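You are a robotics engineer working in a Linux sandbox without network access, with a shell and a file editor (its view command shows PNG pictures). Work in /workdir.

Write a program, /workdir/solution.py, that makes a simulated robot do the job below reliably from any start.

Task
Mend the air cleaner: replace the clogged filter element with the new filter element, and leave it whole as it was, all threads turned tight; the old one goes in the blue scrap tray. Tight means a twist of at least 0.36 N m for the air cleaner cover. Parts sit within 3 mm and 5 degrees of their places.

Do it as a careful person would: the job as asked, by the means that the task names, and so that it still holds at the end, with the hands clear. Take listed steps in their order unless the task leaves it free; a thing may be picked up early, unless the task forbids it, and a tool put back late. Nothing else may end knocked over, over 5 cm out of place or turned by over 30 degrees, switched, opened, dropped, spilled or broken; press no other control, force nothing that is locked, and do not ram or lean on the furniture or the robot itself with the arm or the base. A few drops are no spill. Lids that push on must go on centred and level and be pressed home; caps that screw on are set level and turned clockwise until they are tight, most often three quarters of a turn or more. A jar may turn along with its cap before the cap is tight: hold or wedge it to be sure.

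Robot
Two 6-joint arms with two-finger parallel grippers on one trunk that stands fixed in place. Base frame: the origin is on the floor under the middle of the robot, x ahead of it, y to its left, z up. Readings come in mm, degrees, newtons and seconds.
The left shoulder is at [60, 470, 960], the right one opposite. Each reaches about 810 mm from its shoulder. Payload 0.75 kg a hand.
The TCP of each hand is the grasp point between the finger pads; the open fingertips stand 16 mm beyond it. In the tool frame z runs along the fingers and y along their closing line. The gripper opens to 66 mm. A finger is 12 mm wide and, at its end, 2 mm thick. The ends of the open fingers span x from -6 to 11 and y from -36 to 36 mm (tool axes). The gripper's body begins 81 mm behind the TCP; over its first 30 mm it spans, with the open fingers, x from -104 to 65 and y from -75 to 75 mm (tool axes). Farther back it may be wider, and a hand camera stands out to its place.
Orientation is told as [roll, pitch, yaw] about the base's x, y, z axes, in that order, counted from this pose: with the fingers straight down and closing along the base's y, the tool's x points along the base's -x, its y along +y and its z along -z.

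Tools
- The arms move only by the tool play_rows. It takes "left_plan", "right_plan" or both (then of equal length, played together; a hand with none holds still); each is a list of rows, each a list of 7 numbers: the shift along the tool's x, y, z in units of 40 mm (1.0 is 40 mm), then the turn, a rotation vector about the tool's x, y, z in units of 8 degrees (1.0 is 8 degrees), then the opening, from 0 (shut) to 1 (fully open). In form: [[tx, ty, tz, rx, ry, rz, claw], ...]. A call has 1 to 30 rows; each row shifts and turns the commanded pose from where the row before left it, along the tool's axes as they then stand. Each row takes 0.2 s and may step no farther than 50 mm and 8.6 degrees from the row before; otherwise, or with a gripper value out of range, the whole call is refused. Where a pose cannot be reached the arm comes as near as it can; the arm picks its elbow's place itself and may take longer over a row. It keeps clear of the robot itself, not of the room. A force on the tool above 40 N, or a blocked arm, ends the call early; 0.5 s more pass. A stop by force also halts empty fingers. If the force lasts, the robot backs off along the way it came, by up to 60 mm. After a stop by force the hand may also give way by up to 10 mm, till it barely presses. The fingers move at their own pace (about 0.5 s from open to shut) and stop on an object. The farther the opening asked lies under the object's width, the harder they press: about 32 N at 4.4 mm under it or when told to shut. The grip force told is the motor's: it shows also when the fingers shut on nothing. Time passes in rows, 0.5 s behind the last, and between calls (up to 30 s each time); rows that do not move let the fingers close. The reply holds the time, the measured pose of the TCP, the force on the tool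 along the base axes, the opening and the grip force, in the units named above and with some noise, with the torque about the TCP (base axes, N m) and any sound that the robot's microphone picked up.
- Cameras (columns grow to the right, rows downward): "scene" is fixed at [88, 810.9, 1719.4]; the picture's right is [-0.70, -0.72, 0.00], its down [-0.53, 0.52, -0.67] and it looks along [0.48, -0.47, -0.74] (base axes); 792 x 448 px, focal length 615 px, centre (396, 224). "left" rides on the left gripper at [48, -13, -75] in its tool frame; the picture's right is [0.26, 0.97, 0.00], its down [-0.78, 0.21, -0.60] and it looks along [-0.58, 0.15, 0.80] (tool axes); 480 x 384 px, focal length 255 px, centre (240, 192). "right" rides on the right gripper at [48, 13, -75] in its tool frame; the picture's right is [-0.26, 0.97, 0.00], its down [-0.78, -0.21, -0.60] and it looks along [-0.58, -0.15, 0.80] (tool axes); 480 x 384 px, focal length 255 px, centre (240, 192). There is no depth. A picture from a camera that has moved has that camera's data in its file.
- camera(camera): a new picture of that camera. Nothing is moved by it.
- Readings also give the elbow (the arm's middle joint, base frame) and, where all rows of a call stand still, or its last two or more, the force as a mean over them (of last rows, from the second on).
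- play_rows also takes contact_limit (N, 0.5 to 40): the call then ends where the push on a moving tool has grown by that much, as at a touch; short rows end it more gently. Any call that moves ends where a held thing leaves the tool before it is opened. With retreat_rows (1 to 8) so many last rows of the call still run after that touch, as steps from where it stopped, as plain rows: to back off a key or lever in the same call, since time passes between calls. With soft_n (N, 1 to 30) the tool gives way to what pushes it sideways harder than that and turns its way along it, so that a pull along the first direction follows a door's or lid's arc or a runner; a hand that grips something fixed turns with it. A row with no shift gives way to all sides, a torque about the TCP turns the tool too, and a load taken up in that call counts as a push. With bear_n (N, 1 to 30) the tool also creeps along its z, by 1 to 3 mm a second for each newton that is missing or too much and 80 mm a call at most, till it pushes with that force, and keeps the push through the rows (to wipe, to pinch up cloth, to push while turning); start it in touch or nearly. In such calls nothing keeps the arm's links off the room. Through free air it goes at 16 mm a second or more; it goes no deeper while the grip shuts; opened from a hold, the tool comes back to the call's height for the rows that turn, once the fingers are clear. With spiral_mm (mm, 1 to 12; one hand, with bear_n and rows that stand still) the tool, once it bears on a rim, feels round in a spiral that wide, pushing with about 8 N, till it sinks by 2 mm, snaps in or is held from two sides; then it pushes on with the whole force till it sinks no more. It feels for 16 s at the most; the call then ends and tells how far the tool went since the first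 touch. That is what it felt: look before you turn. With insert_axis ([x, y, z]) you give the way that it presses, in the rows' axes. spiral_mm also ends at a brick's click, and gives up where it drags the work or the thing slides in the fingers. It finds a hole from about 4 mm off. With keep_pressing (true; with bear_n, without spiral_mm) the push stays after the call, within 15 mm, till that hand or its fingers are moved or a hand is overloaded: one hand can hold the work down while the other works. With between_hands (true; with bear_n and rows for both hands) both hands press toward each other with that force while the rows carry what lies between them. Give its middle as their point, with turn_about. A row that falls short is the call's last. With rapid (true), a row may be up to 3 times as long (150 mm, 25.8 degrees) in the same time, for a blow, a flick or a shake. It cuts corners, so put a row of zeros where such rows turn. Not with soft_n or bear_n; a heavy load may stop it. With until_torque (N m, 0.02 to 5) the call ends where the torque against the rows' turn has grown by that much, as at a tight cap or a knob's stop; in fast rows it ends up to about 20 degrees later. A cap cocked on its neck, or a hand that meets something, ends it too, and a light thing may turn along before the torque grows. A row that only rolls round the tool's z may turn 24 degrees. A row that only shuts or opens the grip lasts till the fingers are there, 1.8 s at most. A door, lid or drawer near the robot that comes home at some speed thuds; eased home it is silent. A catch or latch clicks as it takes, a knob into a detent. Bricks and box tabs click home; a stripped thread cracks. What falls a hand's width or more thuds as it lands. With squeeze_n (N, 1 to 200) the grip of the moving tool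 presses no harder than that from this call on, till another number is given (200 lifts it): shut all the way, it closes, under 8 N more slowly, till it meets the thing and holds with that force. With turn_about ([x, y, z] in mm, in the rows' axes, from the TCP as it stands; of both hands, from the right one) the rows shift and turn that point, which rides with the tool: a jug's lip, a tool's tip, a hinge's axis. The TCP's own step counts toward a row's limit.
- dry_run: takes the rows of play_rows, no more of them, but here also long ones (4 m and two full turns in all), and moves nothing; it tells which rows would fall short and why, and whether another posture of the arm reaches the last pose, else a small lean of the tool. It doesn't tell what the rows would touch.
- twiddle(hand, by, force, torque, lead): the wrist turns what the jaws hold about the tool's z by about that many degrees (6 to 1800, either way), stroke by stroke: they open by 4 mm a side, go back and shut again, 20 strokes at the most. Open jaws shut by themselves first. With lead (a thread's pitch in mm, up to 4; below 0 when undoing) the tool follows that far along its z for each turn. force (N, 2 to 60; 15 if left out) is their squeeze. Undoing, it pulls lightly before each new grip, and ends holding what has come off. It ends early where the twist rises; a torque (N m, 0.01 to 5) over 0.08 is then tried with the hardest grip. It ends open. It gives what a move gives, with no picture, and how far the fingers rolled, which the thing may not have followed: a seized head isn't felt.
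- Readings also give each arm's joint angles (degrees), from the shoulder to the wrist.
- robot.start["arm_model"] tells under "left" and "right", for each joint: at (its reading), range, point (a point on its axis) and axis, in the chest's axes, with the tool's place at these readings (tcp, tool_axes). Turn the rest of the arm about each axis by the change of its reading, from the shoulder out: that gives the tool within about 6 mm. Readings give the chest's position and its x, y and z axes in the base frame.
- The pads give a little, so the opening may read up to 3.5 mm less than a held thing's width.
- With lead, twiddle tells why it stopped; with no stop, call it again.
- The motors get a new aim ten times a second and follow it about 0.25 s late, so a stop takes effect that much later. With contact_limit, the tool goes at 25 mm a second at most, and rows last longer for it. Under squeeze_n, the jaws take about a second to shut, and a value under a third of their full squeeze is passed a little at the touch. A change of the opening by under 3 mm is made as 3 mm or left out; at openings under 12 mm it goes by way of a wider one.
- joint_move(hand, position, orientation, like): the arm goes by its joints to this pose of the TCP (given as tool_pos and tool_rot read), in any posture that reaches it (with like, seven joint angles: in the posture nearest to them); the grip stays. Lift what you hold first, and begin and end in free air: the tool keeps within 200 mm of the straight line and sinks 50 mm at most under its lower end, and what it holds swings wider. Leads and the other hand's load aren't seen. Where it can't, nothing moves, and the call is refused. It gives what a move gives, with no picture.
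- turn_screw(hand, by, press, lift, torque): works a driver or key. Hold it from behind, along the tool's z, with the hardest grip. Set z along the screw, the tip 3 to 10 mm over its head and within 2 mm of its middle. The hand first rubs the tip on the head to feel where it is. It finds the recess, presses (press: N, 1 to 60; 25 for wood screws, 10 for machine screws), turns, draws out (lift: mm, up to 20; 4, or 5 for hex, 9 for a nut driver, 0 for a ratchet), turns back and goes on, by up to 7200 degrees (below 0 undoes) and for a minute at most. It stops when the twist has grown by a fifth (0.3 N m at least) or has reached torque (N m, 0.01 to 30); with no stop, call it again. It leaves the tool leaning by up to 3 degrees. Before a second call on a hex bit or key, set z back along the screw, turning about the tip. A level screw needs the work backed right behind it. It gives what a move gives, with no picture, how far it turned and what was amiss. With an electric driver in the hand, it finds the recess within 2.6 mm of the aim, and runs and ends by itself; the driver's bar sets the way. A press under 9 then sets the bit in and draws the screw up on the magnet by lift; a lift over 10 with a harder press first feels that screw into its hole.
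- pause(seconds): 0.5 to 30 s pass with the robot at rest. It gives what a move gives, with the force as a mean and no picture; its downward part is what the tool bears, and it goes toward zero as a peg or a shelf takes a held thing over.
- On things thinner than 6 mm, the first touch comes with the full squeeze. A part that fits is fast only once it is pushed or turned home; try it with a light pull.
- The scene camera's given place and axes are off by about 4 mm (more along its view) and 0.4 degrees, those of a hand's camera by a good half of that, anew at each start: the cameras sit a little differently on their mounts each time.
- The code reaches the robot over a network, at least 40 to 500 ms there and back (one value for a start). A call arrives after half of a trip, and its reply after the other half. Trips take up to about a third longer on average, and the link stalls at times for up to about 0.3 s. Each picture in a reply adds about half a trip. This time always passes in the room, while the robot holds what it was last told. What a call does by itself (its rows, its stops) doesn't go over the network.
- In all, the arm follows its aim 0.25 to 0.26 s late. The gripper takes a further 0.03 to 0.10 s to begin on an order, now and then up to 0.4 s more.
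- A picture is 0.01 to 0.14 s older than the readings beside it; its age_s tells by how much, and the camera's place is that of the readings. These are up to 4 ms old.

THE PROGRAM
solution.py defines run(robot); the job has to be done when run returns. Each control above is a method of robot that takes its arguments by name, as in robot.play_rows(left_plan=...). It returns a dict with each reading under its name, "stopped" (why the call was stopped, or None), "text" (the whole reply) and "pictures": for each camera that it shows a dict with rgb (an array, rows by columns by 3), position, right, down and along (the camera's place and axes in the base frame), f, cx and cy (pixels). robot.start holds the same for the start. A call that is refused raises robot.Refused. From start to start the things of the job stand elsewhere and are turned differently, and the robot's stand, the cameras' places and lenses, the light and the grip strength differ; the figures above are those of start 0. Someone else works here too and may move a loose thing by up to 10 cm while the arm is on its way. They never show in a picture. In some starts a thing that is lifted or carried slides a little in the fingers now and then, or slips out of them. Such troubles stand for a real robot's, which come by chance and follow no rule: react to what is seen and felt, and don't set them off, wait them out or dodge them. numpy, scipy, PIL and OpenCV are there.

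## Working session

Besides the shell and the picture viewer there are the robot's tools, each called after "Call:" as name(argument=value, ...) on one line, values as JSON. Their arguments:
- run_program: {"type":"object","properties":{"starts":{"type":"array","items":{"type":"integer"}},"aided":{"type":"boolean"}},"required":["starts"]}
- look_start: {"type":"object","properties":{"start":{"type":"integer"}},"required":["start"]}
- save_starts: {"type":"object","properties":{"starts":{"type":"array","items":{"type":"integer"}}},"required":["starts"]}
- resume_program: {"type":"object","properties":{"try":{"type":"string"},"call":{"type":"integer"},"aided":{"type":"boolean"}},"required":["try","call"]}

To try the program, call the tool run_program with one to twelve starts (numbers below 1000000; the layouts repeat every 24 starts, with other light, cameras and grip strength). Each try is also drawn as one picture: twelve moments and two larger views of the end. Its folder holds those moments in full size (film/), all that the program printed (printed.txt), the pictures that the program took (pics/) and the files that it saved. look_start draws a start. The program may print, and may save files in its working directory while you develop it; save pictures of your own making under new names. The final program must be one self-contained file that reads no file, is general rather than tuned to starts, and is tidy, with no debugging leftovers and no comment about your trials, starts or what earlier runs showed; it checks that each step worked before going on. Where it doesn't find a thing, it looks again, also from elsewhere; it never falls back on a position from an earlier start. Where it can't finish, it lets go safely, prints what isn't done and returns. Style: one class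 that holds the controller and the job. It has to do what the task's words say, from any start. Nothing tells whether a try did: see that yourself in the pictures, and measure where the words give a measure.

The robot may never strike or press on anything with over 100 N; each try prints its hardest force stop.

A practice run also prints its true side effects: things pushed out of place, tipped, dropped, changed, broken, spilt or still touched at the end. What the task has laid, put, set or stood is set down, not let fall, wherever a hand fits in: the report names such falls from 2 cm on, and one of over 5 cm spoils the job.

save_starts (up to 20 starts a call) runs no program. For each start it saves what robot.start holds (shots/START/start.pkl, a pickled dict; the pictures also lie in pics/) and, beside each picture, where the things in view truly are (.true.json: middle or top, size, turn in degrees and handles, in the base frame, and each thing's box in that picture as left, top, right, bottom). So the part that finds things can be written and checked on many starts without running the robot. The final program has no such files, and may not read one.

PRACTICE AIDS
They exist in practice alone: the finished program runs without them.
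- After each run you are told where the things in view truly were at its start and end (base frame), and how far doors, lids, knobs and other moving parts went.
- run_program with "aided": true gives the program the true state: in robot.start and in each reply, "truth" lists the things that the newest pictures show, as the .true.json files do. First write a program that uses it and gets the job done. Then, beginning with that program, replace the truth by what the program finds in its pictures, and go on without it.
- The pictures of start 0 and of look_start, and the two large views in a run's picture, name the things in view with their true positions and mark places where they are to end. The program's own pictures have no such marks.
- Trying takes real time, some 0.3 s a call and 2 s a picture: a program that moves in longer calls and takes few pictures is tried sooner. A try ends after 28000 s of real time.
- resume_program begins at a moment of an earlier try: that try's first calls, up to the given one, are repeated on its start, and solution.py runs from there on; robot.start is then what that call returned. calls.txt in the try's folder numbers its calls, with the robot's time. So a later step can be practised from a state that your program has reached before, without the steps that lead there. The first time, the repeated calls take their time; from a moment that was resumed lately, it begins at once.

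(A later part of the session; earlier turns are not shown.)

```bash
cd /workdir; ls dev dev/parts runs; wc -l dev/parts/*; tail -60 runs/010_start1/out.txt
```

```text
dev:
a.jpg
b.jpg
base.py
build.sh
core0.py
debug.py
dims.py
ed.py
fitk.py
fr.py
kin.py
m0.jpg
m1.jpg
m2.jpg
m3.jpg
mont.py
ov.py
parts
sfm.py
t.py
tp.py
tv.py
vis0.py
z.py

dev/parts:
a_head.py
b_shapes.py
c_vision.py
d_arm.py
e_plan.py
f_find.py
g_handle.py
h_job.py

runs:
003_start1
004_start1
005_start1
006_start1
007_start1
008_start1
009_start1
010_start1
  132 dev/parts/a_head.py
   59 dev/parts/b_shapes.py
  178 dev/parts/c_vision.py
  129 dev/parts/d_arm.py
  207 dev/parts/e_plan.py
  137 dev/parts/f_find.py
  167 dev/parts/g_handle.py
   62 dev/parts/h_job.py
 1071 total
  257 l travel/carry/put_cover_on t351 [  2.2   2.5 184.9] err [ 2.2  2.5 -1.1  0.2  0.3 -0.3] trim [0. 0. 0.] j7 -89 F [-9.5, 14.9, -7.5] Tz -0.06 w 11.2 32.6
SEE 258 cover [ 3.7  4.9 95.8] top [  2.9   3.1 161.8] tilt [-0.7 -1.5] yaw 35 m 0.93 s 0.48 n 50 y 0.00 sd [0.4 0.3 0.5 0.3 0.3 0.7]
HOLD [-0.4  0.3 89.1] change [-2.7  0.5 -0.9 -0.5 -1.5  0.4]
  259 l slide/lower/lower/put_cover_on t352 [  1.2  -2.3 163.5] err [  1.7  -2.3 -14.6   1.4   0.6  -0.2] trim [-1.5 -1.8  0. ] j7 -90 F [13.0, -18.5, 4.8] Tz 0.0 w 11.2 33.4
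  260 l settle/lower/lower/put_cover_on t354 [ -1.1  -1.5 173.4] err [-0.6 -1.5 -4.7  0.4  0.4 -0.4] trim [-2.7 -0.2 10.3] j7 -90 F [9.7, -14.1, 1.8] Tz -0.02 w 11.2 33.3
  261 l settle/lower/lower/put_cover_on t354 [ -1.2  -1.3 176.2] err [-0.7 -1.3 -1.9  0.2  0.1 -0.2] trim [-2.3  0.8 13.6] j7 -90 F [7.4, -12.7, 1.8] Tz -0.07 w 11.2 32.9
  262 l settle/lower/lower/put_cover_on t355 [ -1.   -0.1 177.4] err [-0.6 -0.1 -0.7  0.  -0.  -0.1] trim [-1.8  1.7 13.6] j7 -90 F [7.7, -10.8, 1.3] Tz -0.02 w 11.2 32.9
  263 l lower/lower/put_cover_on t356 [  0.    0.5 169. ] err [ 0.5  0.5  0.3  0.  -0.   0.2] trim [-1.4  1.8 13.6] j7 -90 F [12.8, -17.9, 5.0] Tz -0.03 w 11.2 33.0
  264 l lower/lower/put_cover_on t358 [ -0.1   0.5 159.6] err [0.4 0.5 0.3 0.  0.  0.2] trim [-1.7  1.5 13.6] j7 -90 F [12.1, -18.1, 5.2] Tz -0.02 w 11.2 32.9
  265 l lower/lower/put_cover_on t358 [  0.1   0.3 150.5] err [0.5 0.3 0.6 0.  0.  0.4] trim [-2.   1.1 13.6] j7 -90 F [12.2, -16.3, 3.6] Tz -0.01 w 11.2 32.3
  266 l lower/lower/put_cover_on t360 [ -0.1   1.2 141.1] err [ 0.4  1.2  0.7 -0.1 -0.   0.1] trim [-2.4  0.9 13.6] j7 -90 F [12.0, -16.3, 3.6] Tz 0.04 w 11.2 33.6
  267 l lower/lower/put_cover_on t361 [  0.    0.8 131.5] err [ 0.5  0.8  0.6 -0.1 -0.   0.1] trim [-2.6  0.1 13.6] j7 -90 F [11.2, -16.0, 2.2] Tz 0.01 w 11.2 32.5
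  268 l lower/lower/put_cover_on t362 [ -0.1   0.8 121.7] err [ 0.4  0.8  0.2 -0.1 -0.   0.2] trim [-3.  -0.5 13.6] j7 -90 F [11.0, -15.8, 2.1] Tz -0.03 w 11.2 32.8
  269 l lower/lower/put_cover_on t363 [ -0.6   0.1 114.1] err [-0.1  0.1  2.  -0.3 -0.1  0.1] trim [-3.2 -1.  13.6] j7 -90 F [8.2, -11.7, 0.2] Tz 0.02 w 11.2 33.0
SEE 270 cover [ 0.4 -0.2 24.8] top [-0.1 -0.  90.8] tilt [-0.4  0.1] yaw 36 m 0.87 s 0.45 n 47 y 0.00 sd [0.4 0.3 0.5 0.3 0.3 0.7]
HOLD [-0.2  0.2 89.3] change [-0.3 -0.1  0.1  0.1 -0.3 -0.4]
  271 l lower/lower/put_cover_on t364 [ -0.6  -0.1 113.1] err [-0.2 -0.2  4.8 -0.2 -0.4  0.1] trim [-3.2 -1.1 13.6] j7 -90 F [7.7, -9.9, 1.4] Tz -0.02 w 11.2 33.0
  272 l settle/lower/lower/put_cover_on t365 [ -1.3   0.3 112.2] err [-0.9  0.2  4.  -0.1 -0.3 -0.2] trim [-3.  -1.  10.2] j7 -89 F [4.7, -6.4, 1.2] Tz 0.04 w 11.2 32.7
  273 l settle/lower/lower/put_cover_on t366 [ -0.6  -0.4 111.2] err [-0.3 -0.5  2.9 -0.2 -0.4 -0.2] trim [-2.4 -1.1  7.4] j7 -89 F [4.9, -6.5, 2.9] Tz 0.03 w 11.2 32.7
  274 l lower/lower/put_cover_on t366 [ -1.7  -1.  110.9] err [-1.3 -1.1  5.6 -0.7  0.1 -0.1] trim [-2.1 -0.8  7.4] j7 -89 F [2.2, -2.3, 0.6] Tz 0.02 w 11.2 32.8
  275 l lower/lower/put_cover_on t368 [ -1.4  -0.8 110.7] err [-1.  -0.8  8.5 -0.7  0.1 -0.2] trim [-1.2 -0.   7.4] j7 -89 F [1.5, -1.9, 1.5] Tz -0.02 w 11.2 32.6
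  276 l lower/lower/put_cover_on t369 [ -0.9   1.5 106.7] err [-0.6  1.4  7.4  0.3  0.2 -0.3] trim [-0.5  0.5  7.4] j7 -89 F [-6.3, 8.3, -2.6] Tz 0.01 w 11.2 32.8
  277 l lower/lower/put_cover_on t370 [  1.2  -0.3 106.1] err [ 1.6 -0.3  9.8 -0.1 -0.5  0.3] trim [-0.1 -0.5  7.4] j7 -90 F [1.8, -2.3, 2.8] Tz -0.03 w 11.2 33.1
  278 l lower/lower/put_cover_on t371 [  0.2   0.4 102.1] err [ 0.5  0.3  8.8 -0.  -0.1  0.3] trim [-1.2 -0.2  7.4] j7 -89 F [2.7, -3.6, 3.3] Tz 0.0 w 11.2 33.3
  279 l lower/lower/put_cover_on t372 [ 0.1  0.2 99.7] err [ 0.4  0.1  9.4 -0.  -0.1  0.3] trim [-1.5 -0.5  7.4] j7 -89 F [0.8, -2.8, 2.8] Tz -0.02 w 11.2 32.6
  280 l lower/lower/put_cover_on t373 [-0.7  0.1 95.4] err [-0.3  0.   8.1  0.  -0.1 -0.1] trim [-1.9 -0.6  7.4] j7 -89 F [3.2, -3.7, 2.3] Tz 0.0 w 11.2 32.5
  281 l lower/lower/put_cover_on t374 [-0.3 -0.2 95. ] err [ 0.1 -0.2 10.8 -0.1 -0.3 -0.1] trim [-1.6 -0.6  7.4] j7 -89 F [3.7, -5.1, 8.8] Tz 0.05 w 11.2 33.1
TOUCH 0.8
  282 l roll/tighten/put_cover_on t378 [ 0.4  0.8 93.3] err [ 0.7  0.7  9.  -0.   0.1  0.5] trim [-1.6 -0.6  7.4] j7 88 F [-7.2, 9.8, -2.5] Tz 0.04 w 11.2 33.2
  283 l open/tighten/put_cover_on t379 [ 0.6  0.9 93.2] err [ 0.9  0.8  9.   0.2 -0.   0.1] trim [-1.6 -0.6  7.4] j7 88 F [-2.8, 3.9, 0.8] Tz 0.01 w 66.1 0.0
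  284 l roll/tighten/put_cover_on t382 [ 0.   0.2 91.8] err [ 0.3  0.1  7.5 -0.   0.  -0.6] trim [-1.6 -0.6  7.4] j7 -91 F [2.6, -3.6, 2.5] Tz -0.01 w 66.1 0.1
SEE 285 cover none
SEE 285 cover none
  286 l settle/grip_wing/tighten/put_cover_o t385 [ 6.7 -0.9 87.7] err [-0. -0. -0. -0. -0. -0.] trim [0. 0. 0.] j7 -67 F [-3.4, 3.0, -0.9] Tz -0.01 w 66.1 0.1 stops so far: 1, the hardest at 48 N stopped in row 9 (left hand): the force on the tool passed its limit at 48 N (the readings are from after the stop); the commanded pose is now the measured one
Traceback (most recent call last):
  File "solution.py", line 1118, in run
    job.run()
    ~~~~~~~^^
  File "solution.py", line 1066, in run
    self.put_cover_on()
    ~~~~~~~~~~~~~~~~~^^
  File "solution.py", line 1058, in put_cover_on
    self.tighten(arm)
    ~~~~~~~~~~~~^^^^^
  File "solution.py", line 1007, in tighten
    self.grip_wing(arm)
    ~~~~~~~~~~~~~~^^^^^
  File "solution.py", line 955, in grip_wing
    self.settle(arm, along(Z, raised) @ goal, 1.2, 2.5)
    ~~~~~~~~~~~^^^^^^^^^^^^^^^^^^^^^^^^^^^^^^^^^^^^^^^^
  File "solution.py", line 472, in settle
    self.guide(arm, goal)
    ~~~~~~~~~~^^^^^^^^^^^
  File "solution.py", line 464, in guide
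    self.drive(arm, [goal], pace)
    ~~~~~~~~~~^^^^^^^^^^^^^^^^^^^
  File "solution.py", line 450, in drive
    raise RuntimeError(f"the {arm.name} arm was stopped: {stopped}")
RuntimeError: the left arm was stopped: stopped in row 9 (left hand): the force on the tool passed its limit at 48 N (the readings are from after the stop); the commanded pose is now the measured one
```

```bash
cd /workdir; cat dev/parts/a_head.py dev/parts/b_shapes.py dev/parts/c_vision.py
```

```text
"""Replace the filter element of an engine's air cleaner with a two-armed robot.

Both arms first calibrate their readings by looking at the cover from several sides. The
nearer arm unscrews the cover and stands it aside, the clogged element goes to the scrap
tray, the new one onto the seat, and the cover is screwed back on to a measured twist.

Lengths are in mm and angles in degrees. A pose is a 4 x 4 matrix in the base frame unless
said otherwise; a thing's pose has its origin in the middle of its underside.
"""
from types import SimpleNamespace as Record

import cv2
import numpy as np
from numpy.linalg import inv, norm
from scipy.optimize import least_squares
from scipy.spatial.transform import Rotation

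X, Y, Z = np.eye(3)
DOWN = np.diag([-1.0, 1.0, -1.0, 1.0])

# The robot.
SHOULDER = np.array([60.0, 470.0, 960.0])
UPPER_ARM, FOREARM, HAND = 305.94, 300.0, 200.0
REACH = 595.0
OPENING = 66.0
FINGER = np.array([[9, 0, 16], [0, 0, 16], [-26, 4, -74], [17, 35, -35], [30, 24, -57],
                   [4, 29, -73], [17, 7, -79]], float)
# Likely errors of the six joint readings, the camera's place and the camera's axes.
DOUBT = np.array([1.2, 0.8, 0.8, 2.0, 3.0, 2.0, 1.5, 1.5, 1.5, 0.25, 0.25, 0.25])
TRIM_LIMIT = np.array([15.0, 15.0, 24.0, 4.0, 4.0, 4.0])

# The machine, measured from the underside of the cover when it is screwed down.
BENCH_HEIGHT = 740.0
SEAT_HEIGHT = 113.0
ELEMENT_SEAT = -1.0
STUD_TOP = 71.0
WING_GRIP = 90.0
ELEMENT_GRIP = 46.0
# Boxes as (front, back, right, left, top): intake pipe, fan, shroud and cylinder.
ENGINE = [(0, 200, -28, 28, 15), (108, 500, -285, -80, 150), (130, 500, -335, -30, 190),
          (158, 500, -40, 60, 190)]
BACKDROP = (190, 600, -320, 700, 330)
TIGHT = 0.36

# Weights of log red, green and blue that tell a colour from the wood, whatever the light.
RED = np.float32([1.0, -1.5, 0.5])
BLUE = np.float32([-0.5, 0.0, 0.5])


def pose(shift=(0, 0, 0), turn=(0, 0, 0)):
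    """The poses with these origins and rotation vectors; both may be stacked."""
    shift, turn = np.broadcast_arrays(np.asarray(shift, float), np.asarray(turn, float))
    out = np.zeros(shift.shape[:-1] + (4, 4))
    axes = Rotation.from_rotvec(np.radians(turn).reshape(-1, 3)).as_matrix()
    out[..., :3, :3] = axes.reshape(shift.shape[:-1] + (3, 3))
    out[..., :3, 3] = shift
    out[..., 3, 3] = 1
    return out


def along(axis, length):
    return pose(shift=np.multiply.outer(length, axis))


def about(axis, angle):
    return pose(turn=np.multiply.outer(angle, axis))


def origin(poses):
    return poses[..., :3, 3]


def turn_of(poses):
    axes = poses[..., :3, :3]
    turns = Rotation.from_matrix(axes.reshape(-1, 3, 3)).as_rotvec(degrees=True)
    return turns.reshape(axes.shape[:-1])


def apply(poses, points):
    return points @ np.swapaxes(poses[..., :3, :3], -1, -2) + poses[..., None, :3, 3]


def nudged(start, change):
    """A pose shifted by change[:3] and turned about its own origin by change[3:]."""
    out = pose(turn=change[3:]) @ start
    out[..., :3, 3] = origin(start) + change[:3]
    return out


def offset(goal, start):
    """The change that nudges start to goal."""
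    return np.r_[origin(goal) - origin(start), turn_of(goal @ inv(start))]


def unit(vectors):
    return vectors / norm(vectors, axis=-1, keepdims=True)


def grid(*axes):
    return np.stack(np.meshgrid(*axes, indexing="ij"), -1).reshape(-1, len(axes)).astype(float)


class AirCleanerJob:
    """Drives the arms, finds the parts and does the job."""

    def __init__(self, robot):
        self.robot = robot
        self.readings = robot.start
        self.arms = [self.make_arm("left", 1), self.make_arm("right", -1)]
        self.cover = Record(name="cover", edges=self.cover_edges(), colour=RED, radius=41,
                            height=66, yaws=np.arange(0, 180, 20), width=11.3, squeeze=200)
        self.old, self.new = (
            Record(name=name, edges=self.element_edges(), colour=RED, radius=29, height=62,
                   yaws=[0], width=56.5, squeeze=15)
            for name in ("clogged element", "new element"))
        self.tray = Record(name="scrap tray", edges=self.tray_edges(), colour=BLUE, radius=92,
                           height=30, yaws=np.arange(0, 180, 10))
        self.things = [self.cover, self.old, self.new, self.tray]
        for thing in self.things:
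            thing.pose = None
        self.seat = None
        self.bench = BENCH_HEIGHT
        self.pictures = []
        self.sightings = []

    def make_arm(self, name, side):
        arm = Record(name=name, side=side, shoulder=SHOULDER * [1, side, 1], errors=np.zeros(12),
                     trim=np.zeros(6), claw=1.0, load=None, grasp=None)
        arm.command = arm.goal = self.reading(arm)
        arm.mount = inv(arm.command) @ self.stated_eye(self.robot.start["pictures"][name])
        return arm

    # ------------------------------------------------------------------ shapes of the things
    # A shape is a table of points on edges: place, the normals of the two faces that meet
    # there, a rounding radius, and 1 if the thing's colour lies inside the edge or else -1.
    # A point is on the outline where the first face is seen and the second is not.

    @staticmethod
    def edge(places, seen, hidden, rounding=0, inside=1, both=True):
        places, seen, hidden = np.broadcast_arrays(places, seen, hidden)
        rest = np.tile([rounding, inside], (len(places), 1))
        rows = np.c_[places, seen, hidden, rest]
        return np.r_[rows, np.c_[places, hidden, seen, rest]] if both else rows

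    @staticmethod
    def spokes(count, start=0.0):
        angles = np.radians(start + np.arange(count) * 360 / count)
        return np.c_[np.cos(angles), np.sin(angles), np.zeros(count)]

    def rim(self, radius, height, seen, hidden, count=61, **options):
        """A round edge between faces whose normals rise by the angles seen and hidden."""
        spokes = self.spokes(count)
        normals = [spokes * np.cos(a) + Z * np.sin(a) for a in np.radians([seen, hidden])]
        return self.edge(radius * spokes + height * Z, *normals, **options)

    def box(self, low, high, spacing, **options):
        """The twelve edges of a box."""
        rows, ends, axes = [], np.array([low, high], float), np.eye(3)
        for i, j, k in ((0, 1, 2), (1, 2, 0), (2, 0, 1)):
            run = np.arange(low[i] + spacing / 2, high[i], spacing)[:, None] * axes[i]
            for a, b in grid([0, 1], [0, 1]).astype(int):
                places = run + ends[a, j] * axes[j] + ends[b, k] * axes[k]
                rows.append(self.edge(places, (2 * a - 1) * axes[j], (2 * b - 1) * axes[k],
                                      **options))
        return np.concatenate(rows)

    def cover_edges(self):
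        wall = [self.edge(41 * self.spokes(36) + height * Z, self.spokes(36, -5),
                          self.spokes(36, 5)) for height in range(14, 60, 6)]
        wing = self.box((-18.8, -1.9, 75), (18.8, 1.9, 87), 2.5, rounding=4, inside=-1)
        on_hub = (np.abs(wing[:, 0]) < 11) & (wing[:, 2] < 76)
        return np.concatenate([self.rim(36, 66, 90, 51), self.rim(41, 62, 51, 0), *wall,
                               wing[~on_hub]])

    def element_edges(self):
        top = np.concatenate([self.rim(29, 62, 90, 0), self.rim(29, 57.5, 0, -90, both=False),
                              self.rim(16, 62, 90, 180, count=31, both=False),
                              self.rim(16, 57.5, 180, 270, count=31, both=False)])
        bottom = top * np.r_[np.tile([1, 1, -1], 3), 1, 1]
        bottom[:, 2] += 62
        return np.r_[top, bottom]

    def tray_edges(self):
        rows = self.box((-74, -59, 0), (74, 59, 30), 12)
        return rows[(np.abs(rows[:, 0]) < 64) | (np.abs(rows[:, 1]) < 49)]

    def hull(self, thing):
        """Points round the top and the bottom of a thing, in its own frame."""
        ring = thing.radius * self.spokes(16)
        return np.r_[ring, ring + thing.height * Z]

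    # -------------------------------------------------------------------------------- seeing

    @staticmethod
    def stated_eye(shot):
        eye = pose(shot["position"])
        axes = np.transpose([shot["right"], shot["down"], shot["along"]])
        eye[:3, :3] = Rotation.from_matrix(axes).as_matrix()
        return eye

    def eye(self, picture):
        """Where the camera truly stood, by the present calibration."""
        if picture.arm is None:
            return picture.stated
        return self.hand_eye(picture.arm, picture.joints, picture.arm.errors)

    def hand_eye(self, arm, joints, errors):
        return self.forward(arm, joints + errors[:6]) @ arm.mount @ pose(errors[6:9], errors[9:])

    @staticmethod
    def pixels(picture, points):
        """Columns and rows of points that are given in the camera's frame."""
        return points[..., :2] / np.maximum(points[..., 2:], 3) * picture.focal + picture.centre

    def photograph(self, arm=None):
        """A new picture from a hand's camera or, with no arm, from the fixed one."""
        camera = arm.name if arm else "scene"
        return self.develop(arm, self.robot.camera(camera=camera)["pictures"][camera])

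    def develop(self, arm, shot):
        rgb = cv2.GaussianBlur(np.asarray(shot["rgb"], np.float32), (0, 0), 0.7) + 12
        picture = Record(arm=arm, rgb=rgb, focal=shot["f"], stated=self.stated_eye(shot),
                         centre=np.array([shot["cx"], shot["cy"]]) - 0.5,
                         blind=np.zeros(rgb.shape[:2], np.uint8))
        picture.blind[[0, -1]] = picture.blind[:, [0, -1]] = 1
        if arm:
            picture.joints = self.inverse(arm, self.reading(arm))
            view = inv(arm.mount @ pose(arm.errors[6:9], arm.errors[9:]))
            for side in (-1, 1):
                finger = (FINGER + Y * self.width(arm) / 2) * [1, side, 1]
                self.blot(picture, picture.blind, apply(view, finger), 9)
        return picture

    def blot(self, picture, mask, points, margin):
        corners = cv2.convexHull(self.pixels(picture, points).round().astype(np.int32))
        cv2.fillConvexPoly(mask, corners, 1)
        cv2.polylines(mask, [corners], True, 1, 2 * margin + 1)

    def blind_spots(self, picture, thing):
        """The pixels in which the fingers or the other things may hide this thing."""
        mask, view = picture.blind.copy(), inv(self.eye(picture))
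        arm = picture.arm
        if arm and arm.load and arm.load is not thing:
            held = view @ self.forward(arm, picture.joints + arm.errors[:6]) @ arm.grasp
            self.blot(picture, mask, apply(held, self.hull(arm.load)), 9)
        return mask

    @staticmethod
    def sample(image, pixels):
        height, width = image.shape[:2]
        pixels = np.clip(pixels + 0.5, 0, [width - 1, height - 1]).astype(np.int32)
        return image[pixels[..., 1], pixels[..., 0]]

    @staticmethod
    def woody(rgb):
        logs = np.log(rgb)
        return ((logs @ BLUE < -0.17) & (logs @ RED > -0.06) & (logs @ RED < 0.2)
                & (rgb[..., 1] > 55))

    def tint(self, picture, colour):
        """How strongly each pixel shows a colour, with wood and greys near zero."""
        tint = np.log(picture.rgb) @ colour
        wood = tint[self.woody(picture.rgb)]
        floor = max(0.0, np.median(wood) - 0.02) if len(wood) else 0.0
        return np.maximum(tint - floor, 0)

    @staticmethod
    def on_outline(edges, axes, centres):
        """Which edge points lie on the outline, for each of some centres in a camera's frame."""
        places, seen, hidden = (edges[:, i:i + 3] @ axes.T for i in (0, 3, 6))
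        return ((centres @ seen.T + np.sum(places * seen, 1) < 0)
                & (centres @ hidden.T + np.sum(places * hidden, 1) > 0))

    def search(self, picture, thing, places, turns, depth, count):
        """The few best poses of a thing, by the contrast across its outline at some depth."""
        view = inv(self.eye(picture))
        tint = self.tint(picture, thing.colour)
        tint[self.blind_spots(picture, thing) > 0] = np.nan
        centres = apply(view, places).astype(np.float32)
        edges = thing.edges[::2]
        outward = unit(edges[:, 3:6] + edges[:, 6:9])
        surface = edges[:, :3] + edges[:, 9:10] * outward
        across = depth * edges[:, 10:] * outward
        scores = np.zeros((len(turns), len(places)))
        for score, turn in zip(scores, turns):
            axes = (view @ turn)[:3, :3]
            which, point = np.nonzero(self.on_outline(edges, axes, centres))
            inner, outer = (
                self.sample(tint, self.pixels(picture, centres[which] + (side @ axes.T)[point]))
                for side in (surface - across, surface + across))
            contrast = np.clip((inner - outer) / 0.15, -1, 1)
            weight = np.where(np.isnan(contrast), 0.3, 1)
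            score[:] = (np.bincount(which, np.nan_to_num(contrast), len(places))
                        / (np.bincount(which, weight, len(places)) + 5))
        found = []
        while len(found) < count and scores.max() > 0.25:
            turn, place = np.unravel_index(scores.argmax(), scores.shape)
            found.append(pose(places[place]) @ turns[turn])
            scores[:, norm(places - places[place], axis=1) < 20] = 0
        return found

    @staticmethod
    def find_edges(picture, colour, pixels, normals, reach):
        """How far along its normal each pixel lies from the end of a colour, and how clearly."""
        steps = np.arange(-reach - 3, reach + 3.01, 0.5)
        lines = (pixels[:, None] + steps[:, None] * normals[:, None]).astype(np.float32)
        rgb = cv2.remap(picture.rgb, lines[..., 0], lines[..., 1], cv2.INTER_LINEAR,
                        borderMode=cv2.BORDER_REPLICATE)
        tint = np.log(rgb) @ colour
        drop = (tint[:, 2:-10] + tint[:, 4:-8] - tint[:, 8:-4] - tint[:, 10:-2]) / 2
        drop *= tint[:, 2:-10] > 0.1
        best = np.argmax(np.minimum(drop, 0.3 + drop / 10)
                         * np.exp(-0.5 * (steps[6:-6] / reach) ** 2), 1)
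        rows = np.arange(len(pixels))
        mix = np.sum(rgb * (colour / rgb[rows, best + 11])[:, None], 2)
        window = best[:, None] + np.arange(1, 10)
        slope = (mix[:, :-2] - mix[:, 2:])[rows[:, None], window]
        slope = np.maximum(slope - 0.5 * slope.max(1, keepdims=True), 0) + 1e-9
        return np.sum(slope * steps[window + 1], 1) / slope.sum(1), drop[rows, best]

    def fit(self, picture, thing, guess, lean_doubt):
        """Fit a thing's outline to the picture. The result is in the camera's frame."""
        start = seen = inv(self.eye(picture)) @ guess
        blind = self.blind_spots(picture, thing)
        distance = norm(apply(start, np.array([[0, 0, thing.height]])))
        widest = np.clip(6 * picture.focal / distance, 3, 22)
        axis = np.outer(start[:3, 2], start[:3, 2])
        prior = np.diag([30.0 ** -2] * 3 + [0.0] * 3 + [0.3 ** -2])
        prior[3:6, 3:6] = (np.eye(3) - axis) / lean_doubt ** 2 + axis / 15 ** 2
        swell = 0.0
        for reach in np.geomspace(widest, 2, 7):
            edges = thing.edges[self.on_outline(thing.edges, seen[:3, :3], origin(seen)[None])[0]]
            points = apply(seen, edges[:, :3])
            first, second = edges[:, 3:6] @ seen[:3, :3].T, edges[:, 6:9] @ seen[:3, :3].T
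            outward = unit(np.cross(points, np.cross(first, second)))
            outward *= np.sign(np.sum(outward * (first + second), 1))[:, None]
            points += edges[:, 9:10] * outward
            outward *= edges[:, 10:]
            pixels, normals = self.pixels(picture, points), unit(outward[:, :2])
            free = self.sample(blind, pixels) == 0
            if free.sum() < 15:
                return None
            points, outward = points[free], outward[free]
            miss, clarity = self.find_edges(picture, thing.colour, pixels[free], normals[free],
                                            reach)
            scale = picture.focal / points[:, 2] / norm(outward[:, :2], axis=1)
            levers = np.radians(np.cross(points - origin(seen), outward))
            slopes = np.c_[np.c_[outward, levers] * scale[:, None], np.ones(len(points))]
            moved, step = np.r_[offset(seen, start), swell], np.zeros(7)
            for _ in range(4):
                rest = miss - swell - slopes @ step
                weight = (clarity > 0.06) / (1 + (rest / max(0.6, reach / 3)) ** 2)
                certainty = slopes.T @ (weight[:, None] * slopes) + prior
                step = np.linalg.solve(certainty,
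                                       slopes.T @ (weight * (miss - swell)) - prior @ moved)
            seen, swell = nudged(seen, step[:6]), swell + step[6]
        good = (clarity > 0.06) & (np.abs(rest) < 1.2)
        return Record(picture=picture, seen=seen, pose=self.eye(picture) @ seen,
                      spread=inv(certainty)[:6, :6], match=good.mean(),
                      shown=good.sum() / len(edges), count=good.sum())

    def spot(self, picture, thing, places, turns, depth=4.0, lean_doubt=2.0):
        """The best sighting of a thing at one of these places, or None."""
        fits = [self.fit(picture, thing, guess, lean_doubt)
                for guess in self.search(picture, thing, places, turns, depth, 3)]
        fits = [fit for fit in fits
                if fit and fit.match > 0.62 and fit.shown > 0.3 and self.is_like(fit, thing)]
        return max(fits, key=lambda fit: fit.match + fit.shown, default=None)
```

```bash
cd /workdir; cat dev/parts/d_arm.py dev/parts/e_plan.py
```

```text
    # ------------------------------------------------------------------------------ the arms

    @staticmethod
    def forward(arm, joints):
        """The tool's pose for the angles of waist, shoulder, elbow and the three wrist joints."""
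        waist, shoulder, elbow, twist, pitch, roll = np.moveaxis(joints, -1, 0)
        return (pose(arm.shoulder) @ about(Z, waist) @ about(-Y, shoulder) @ along(X, UPPER_ARM)
                @ about(Y, elbow) @ along(X, FOREARM) @ about(X, twist) @ about(Y, pitch)
                @ about(X, roll) @ along(X, HAND) @ about(-Y, 90) @ DOWN)

    @staticmethod
    def wrist(arm, tools):
        """From the shoulder to the wrist."""
        return origin(tools) - HAND * tools[..., :3, 2] - arm.shoulder

    def inverse(self, arm, tools):
        """The joint angles for tool poses; beyond its reach the arm is nearly stretched."""
        wrist = self.wrist(arm, tools)
        waist = np.degrees(np.arctan2(wrist[..., 1], wrist[..., 0]))
        rise = np.degrees(np.arctan2(wrist[..., 2], norm(wrist[..., :2], axis=-1)))
        span = np.clip(norm(wrist, axis=-1), 50, UPPER_ARM + FOREARM - 1.5)
        above, below = (np.degrees(np.arccos((a * a + span * span - b * b) / (2 * a * span)))
                        for a, b in ((UPPER_ARM, FOREARM), (FOREARM, UPPER_ARM)))
        rest = about(Y, rise - below) @ about(-Z, waist) @ tools @ DOWN @ about(Y, 90)
        wrist_joints = np.degrees([np.arctan2(rest[..., 1, 0], -rest[..., 2, 0]),
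                                   np.arccos(np.clip(rest[..., 0, 0], -1, 1)),
                                   np.arctan2(rest[..., 0, 1], rest[..., 0, 2])])
        return np.stack([waist, rise + above, above + below, *wrist_joints], -1)

    def reading(self, arm):
        tool = pose(self.readings[f"{arm.name}_tool_pos"])
        tool[:3, :3] = Rotation.from_euler("xyz", self.readings[f"{arm.name}_tool_rot"],
                                           degrees=True).as_matrix()
        return tool @ DOWN

    def tool(self, arm):
        """Where the tool truly is."""
        return self.forward(arm, self.inverse(arm, self.reading(arm)) + arm.errors[:6])

    def width(self, arm):
        return self.readings[f"{arm.name}_gripper_width"]

    def upward_force(self, arm):
        return self.readings[f"{arm.name}_wrist_force"][2]

    def play(self, arm, commands, **options):
        """Send a row for each commanded pose. Tells why the arm stopped early, if it did."""
        for first in range(0, len(commands), 30):
            path = np.concatenate([[arm.command], commands[first:first + 30]])
            steps = inv(path[:-1]) @ path[1:]
            rows = np.c_[origin(steps) / 40, turn_of(steps) / 8, np.full(len(steps), arm.claw)]
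            self.readings = self.robot.play_rows(**{f"{arm.name}_plan": rows.tolist()}, **options)
            arm.command = path[-1]
            if self.readings["stopped"]:
                parts = np.linspace(0, 1, 11)[:, None, None]
                path = (path[:-1] @ pose(parts * origin(steps), parts * turn_of(steps)))
                path = path.reshape(-1, 4, 4)
                apart = inv(self.reading(arm)) @ path
                distance = norm(origin(apart), axis=1) + 3 * norm(turn_of(apart), axis=1)
                arm.command = path[distance.argmin()]
                arm.goal, arm.trim = self.tool(arm), np.zeros(6)
                return self.readings["stopped"]
        return None

    def drive(self, arm, goals, pace, rest=0):
        """Move by the joints through true tool poses, at so many mm a row at most."""
        corners = np.r_[[self.inverse(arm, arm.command)],
                        self.inverse(arm, nudged(np.array(goals), arm.trim)) - arm.errors[:6]]
        joints = np.concatenate([np.linspace(a, b, 20) for a, b in zip(corners, corners[1:])])
        path = self.forward(arm, joints)
        steps = inv(path[:-1]) @ path[1:]
        times = np.maximum(norm(origin(steps), axis=1) / pace, norm(turn_of(steps), axis=1) / 7.5)
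        times = np.r_[0, np.cumsum(times + 1e-6)]
        ticks = np.linspace(0, times[-1], int(times[-1]) + 2)[1:]
        ticks = np.r_[ticks, np.full(rest, times[-1])]
        joints = np.transpose([np.interp(ticks, times, joint) for joint in joints.T])
        arm.goal = goals[-1]
        stopped = self.play(arm, self.forward(arm, joints))
        self.check_load(arm)
        if stopped:
            raise RuntimeError(f"the {arm.name} arm was stopped: {stopped}")

    def check_load(self, arm):
        """Notice from the opening that a held thing has gone."""
        thing = arm.load
        if thing and self.width(arm) < thing.width - 7:
            arm.load = thing.pose = None
            raise RuntimeError(f"the {thing.name} slipped out of the {arm.name} hand")

    def guide(self, arm, goal, pace=6.0, lift_gain=0.7):
        """A short move, with the command trimmed by what the soft joints last fell short."""
        miss = offset(arm.goal, self.tool(arm))
        gain = np.array([0.7, 0.7, lift_gain * (abs(miss[2]) > 2), 0.6, 0.6, 0.6])
        arm.trim = np.clip(arm.trim + gain * miss, -TRIM_LIMIT, TRIM_LIMIT)
        self.drive(arm, [goal], pace)

    def settle(self, arm, goal, tolerance, height_tolerance=4.0):
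        for _ in range(6):
            miss = offset(goal, self.tool(arm))
            if (norm(miss[:2]) < tolerance and abs(miss[2]) < height_tolerance
                    and norm(miss[3:]) < 1):
                return
            self.guide(arm, goal)

    def slide(self, arm, goal, step=10.0):
        """Go straight to a pose in guided steps."""
        start = arm.goal
        change = offset(goal, start)
        count = int(norm(change[:3]) / step) + 1
        for part in np.arange(1, count + 1) / count:
            self.guide(arm, nudged(start, part * change))

    def roll(self, arm, angle, pace=20.0, **options):
        """Turn the tool about its own axis, clockwise as seen from above."""
        count = int(abs(angle) / pace) + 1
        arm.goal = arm.goal @ about(Z, angle)
        return self.play(arm, arm.command @ about(Z, np.arange(1, count + 1) * angle / count),
                         **options)

    def shut(self, arm, thing):
        """Close the fingers and tell whether they found the thing."""
        arm.claw = 0.0
        self.play(arm, [arm.command], squeeze_n=thing.squeeze)
        return abs(self.width(arm) - thing.width) < 3.5

    def open(self, arm):
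        arm.claw, arm.load = 1.0, None
        self.play(arm, [arm.command], squeeze_n=200)

    # ------------------------------------------------------------------------------ planning

    def obstacles(self, ignore=()):
        """Upright columns as front, back, right, left, top and rounding; the first is soft."""
        rows = [(0, 2000, -2000, 2000, self.bench, 0), (-500, 190, -2000, 2000, 835, 0)]
        if self.seat is None:
            return np.array([(350, 2000, -2000, 2000, 1020, 0)] + rows, float)
        x, y, z = self.seat
        rows = [np.r_[np.add(box, [x, x, y, y, z]), 0] for box in [BACKDROP] + ENGINE] + rows
        rows.append((x, x, y, y, z + 4, 48))
        rows.append((x, x, y, y, z + STUD_TOP, 10))
        held = [arm.load for arm in self.arms]
        for thing in self.things:
            if thing.pose is not None and not any(thing is t for t in (*ignore, *held)):
                points = apply(thing.pose, self.hull(thing))
                x, y, _ = points.mean(0)
                radius = norm(points[:, :2] - [x, y], axis=1).max()
                rows.append((x, x, y, y, points[:, 2].max(), radius))
                if thing.name == self.cover.name:
                    x, y, z = origin(thing.pose @ along(Z, 91))
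                    rows.append((x, x, y, y, z, 24))
        return np.array(rows, float)

    def hand_points(self):
        """Points on the fingers, the gripper's body, its camera and the wrist."""
        fingers = [np.linspace([2, 36 * side, 16], [x, y * side, -81], 6)
                   for side in (-1, 1) for x, y in ((30, 36), (-26, 36), (0, 75))]
        face = grid(np.linspace(-104, 65, 6), np.linspace(-75, 75, 5), [-81])
        back = grid([-104, -20, 65], [-75, 0, 75], [-125])
        wrist = [50 * self.spokes(6) - Z * depth for depth in (170, 230)]
        return np.concatenate([*fingers, face, back, *wrist, grid([40, 65], [-25, 25], [-60])])

    @staticmethod
    def gaps(points, obstacles):
        """For stacks of points, the least distance to each obstacle; negative inside it."""
        x, y, z = np.moveaxis(points.astype(np.float32), -1, 0)
        gaps = []
        for front, back, right, left, top, rounding in obstacles.astype(np.float32):
            dx, dy = np.maximum(front - x, x - back), np.maximum(right - y, y - left)
            aside = np.where((dx > 0) & (dy > 0), np.hypot(dx, dy), np.maximum(dx, dy)) - rounding
            above = z - top
            gap = np.where((aside > 0) & (above > 0), np.hypot(aside, above),
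                           np.maximum(aside, above))
            gaps.append(gap.min(-1))
        return np.stack(gaps, -1)

    def crowding(self, tools, points, ignore=()):
        """The cost of coming close to things, with points given in the tool's frame."""
        gaps = self.gaps(apply(tools, points), self.obstacles(ignore))
        cost = (np.maximum(36 - gaps, 0) / 10) ** 2
        return 0.3 * cost[..., 0] + np.sum(cost[..., 1:] + 200 * (gaps[..., 1:] < 2), -1)

    def effort(self, arm, tools, ignore=()):
        """The cost of tool poses: awkward joints, a stretched arm and crowding."""
        _, shoulder, _, twist, pitch, roll = np.moveaxis(self.inverse(arm, tools), -1, 0)
        span = norm(self.wrist(arm, tools), axis=-1)
        cost = np.abs(twist) / 40 + np.abs(roll) / 200 + (np.maximum(span - 565, 0) / 25) ** 2
        possible = ((span < REACH + 1) & (span > 210) & (shoulder > 13) & (np.abs(twist) < 80)
                    & (pitch > 15) & (pitch < 120) & (np.abs(roll) < 168))
        cost[~possible] = 1000
        cost[possible] += self.crowding(tools[possible], self.hand_points(), ignore)
        return cost

    @staticmethod
    def stance(arm, point, lean, swing=0, roll=0):
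        """The tool at a point, leaning away from the shoulder or in a direction swung from that."""
        away = point - arm.shoulder
        heading = np.degrees(np.arctan2(away[1], away[0])) + swing
        return pose(point) @ about(Z, heading) @ about(-Y, lean) @ DOWN @ about(Z, roll)

    def within_reach(self, arm, tool, pivot):
        """The tool's pose, tipped about a pivot toward the shoulder as little as will do."""
        axis = unit(np.cross(pivot - arm.shoulder, Z))
        tools = pose(pivot) @ about(axis, np.arange(0, 15, 0.25)) @ pose(-pivot) @ tool
        excess = np.maximum(norm(self.wrist(arm, tools), axis=-1) - REACH, 0)
        return tools[excess.argmin()]

    def travel(self, arm, goal):
        """Go to a pose by the least crowded of some raised paths, with the other arm away."""
        for other in self.arms:
            if other is not arm and norm(origin(other.goal) - origin(self.home(other))) > 60:
                self.route(other, self.home(other))
        self.route(arm, goal)

    def home(self, arm):
        return self.stance(arm, arm.shoulder + [230, 70 * arm.side, 150], 0)

    def route(self, arm, goal):
        points = self.hand_points()
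        if arm.load:
            points = np.r_[points, apply(arm.grasp, self.hull(arm.load))]

        def cost(starts, ends, samples):
            path = self.forward(arm, np.linspace(*np.broadcast_arrays(starts, ends), samples))
            length = norm(np.diff(origin(path), axis=0), axis=-1).sum(0)
            return (length + 10) * (0.5 + self.crowding(path, points).mean(0))

        ends, corners = self.inverse(arm, np.array([arm.goal, goal])), []
        for end in (arm.goal, goal):
            detours = grid([0, 50], [0, 40, 90, 150, 220])
            inward = unit((arm.shoulder - origin(end)) * [1, 1, 0])
            shifts = np.r_[detours @ [inward, Z], [-60 * end[:3, 2], 60 * (Z - end[:3, 2])]]
            corners.append(self.inverse(arm, pose(shifts) @ end))
        total = (cost(ends[0], corners[0], 8)[:, None] + cost(corners[1], ends[1], 8)
                 + cost(corners[0][:, None], corners[1], 20))
        first, second = np.unravel_index(total.argmin(), total.shape)
        vias = self.forward(arm, np.array([corners[0][first], corners[1][second]]))
        arm.trim = np.zeros(6)
        self.drive(arm, [*vias, goal], 22 if arm.load else 34, rest=1)

    def look_at(self, arm, point, distance, lean=0, swing=0, roll=0):
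        """A picture of a point, with the tool aimed at it as nearly in the given way as can be."""
        leans, swings, extras = grid(np.arange(0, 75, 5), np.arange(-60, 61, 15), [0, 30, 70]).T
        tools = self.stance(arm, point, leans, swings, roll) @ along(-Z, distance + extras)
        cost = (self.effort(arm, tools) + np.abs(leans - lean) / 10 + np.abs(swings - swing) / 20
                + extras / 30)
        if cost.min() > 100:
            return None
        self.travel(arm, tools[cost.argmin()])
        return self.photograph(arm)

    def plan(self, thing, rests, exact=False):
        """The best arm and grasp for taking an element and standing it at one of some places."""
        leans, flips = grid(np.arange(0, 71, 7.5), [0, 180, -180]).T
        grasps = along(Z, ELEMENT_GRIP) @ about(-Y, leans) @ DOWN @ about(Z, flips)
        sides = spins = about(Z, np.arange(0, 360, 12))
        if thing.pose[2, 2] < 0.5:
            sides = np.r_[spins, along(Z, thing.height) @ about(X, 180) @ spins]
        rests = (np.array(rests)[:, None] @ spins).reshape(-1, 4, 4)
        # Beyond a moderate lean the camera must be on top to see how the thing sits in the hand.
        handicap = (leans / 12 + 1.5 * (flips != 0)
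                    + 100 * exact * (leans > np.where(flips, 46, 31)))
        plans = []
        for arm in self.arms:
            taking, leaving = (
                self.handling(arm, thing, tools, place)
                + 1000 * (self.inverse(arm, tools)[..., 5] * flips < 0)
                for tools, place in ((thing.pose @ sides[:, None] @ grasps, thing.pose),
                                     (rests[:, None] @ grasps, rests[0])))
            cost = taking.min(0) + leaving.min(0) + handicap
            best = cost.argmin()
            plans.append(Record(arm=arm, cost=cost[best], rest=rests[leaving[:, best].argmin()],
                                hold=sides[taking[:, best].argmin()] @ grasps[best],
                                grasp=inv(grasps[best]), lean=leans[best], flip=flips[best]))
        return min(plans, key=lambda plan: plan.cost)

    def plan_cover(self):
        """How the nearer arm takes the cover by its wing."""
        holds = along(Z, WING_GRIP) @ DOWN @ about(Z, [0, 180])
        cost = self.handling(self.near, self.cover, self.cover.pose @ holds, self.cover.pose)
        hold = holds[cost.argmin()]
        return Record(arm=self.near, cost=cost.min(), hold=hold, grasp=inv(hold), lean=0, flip=0, rest=hold)

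    def plan_scrapping(self):
        return self.plan(self.old, [along(Z, 4) @ self.tray.pose])

    def plan_fitting(self):
        return self.plan(self.new, [pose(self.seat + ELEMENT_SEAT * Z)], exact=True)

    def hindrance(self, thing, spot):
        """How awkward the moves of the elements would be with the cover standing at a spot."""
        if thing is not self.cover or self.new.pose is None or self.old.pose is None:
            return 0
        obstacle = Record(**{**vars(thing), "pose": spot})
        self.things.append(obstacle)
        cost = min(self.plan_scrapping().cost, 200) + min(self.plan_fitting().cost, 200)
        self.things.pop()
        return cost

    def handling(self, arm, thing, tools, place):
        """The cost of taking or leaving a thing at a place with these tool poses."""
        cost = self.effort(arm, tools, [thing])
        hopeful = cost < 100
        lifted = along(Z, self.hover(place)) @ tools[hopeful]
        backed = tools[hopeful] @ along(-Z, 50)
        cost[hopeful] += (self.effort(arm, lifted, [thing]) + self.effort(arm, backed, [thing])) / 2
        return cost

    def on_seat(self, place):
        miss = origin(place) - self.seat
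        return norm(miss[:2]) < 25 and abs(miss[2]) < 30

    def hover(self, place):
        """How high a thing is lifted straight up from a place to be clear of it."""
        return STUD_TOP + 13 if self.on_seat(place) else 50

    def free_spots(self, thing):
        """Bare places on the bench, well away from everything, that the nearer arm reaches."""
        spots = grid(self.seat[0] + np.arange(-90, 81, 17), np.arange(-520, 521, 20), [self.bench])
        patch = spots[:, None] + np.r_[65 * self.spokes(12), 30 * self.spokes(6)]
        bare = np.zeros(patch.shape[:2], bool)
        for picture in self.pictures:
            pixels = self.pixels(picture, apply(inv(self.eye(picture)), patch))
            bare |= self.sample(self.woody(picture.rgb) & (picture.blind == 0), pixels)
        others = self.obstacles([thing])
        gaps = self.gaps(spots[:, None], others[others[:, 4] > self.bench])
        cost = (np.sum((np.maximum(130 - gaps, 0) / 30) ** 2, 1) + 60 * (1 - bare.mean(1))
                + np.maximum(norm((spots - self.near.shoulder)[:, :2], axis=1) - 480, 0) / 20
                + norm(spots - self.seat, axis=1) / 100)
        chosen, costs = [], []
        limit = cost.min() + 8
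        while len(chosen) < 8 and cost.min() < limit:
            chosen.append(spots[cost.argmin()])
            costs.append(cost.min() + self.hindrance(thing, pose(chosen[-1])))
            cost[norm(spots - chosen[-1], axis=1) < 60] = np.inf
        return pose([chosen[i] for i in np.argsort(costs) if costs[i] < min(costs) + 3])
```

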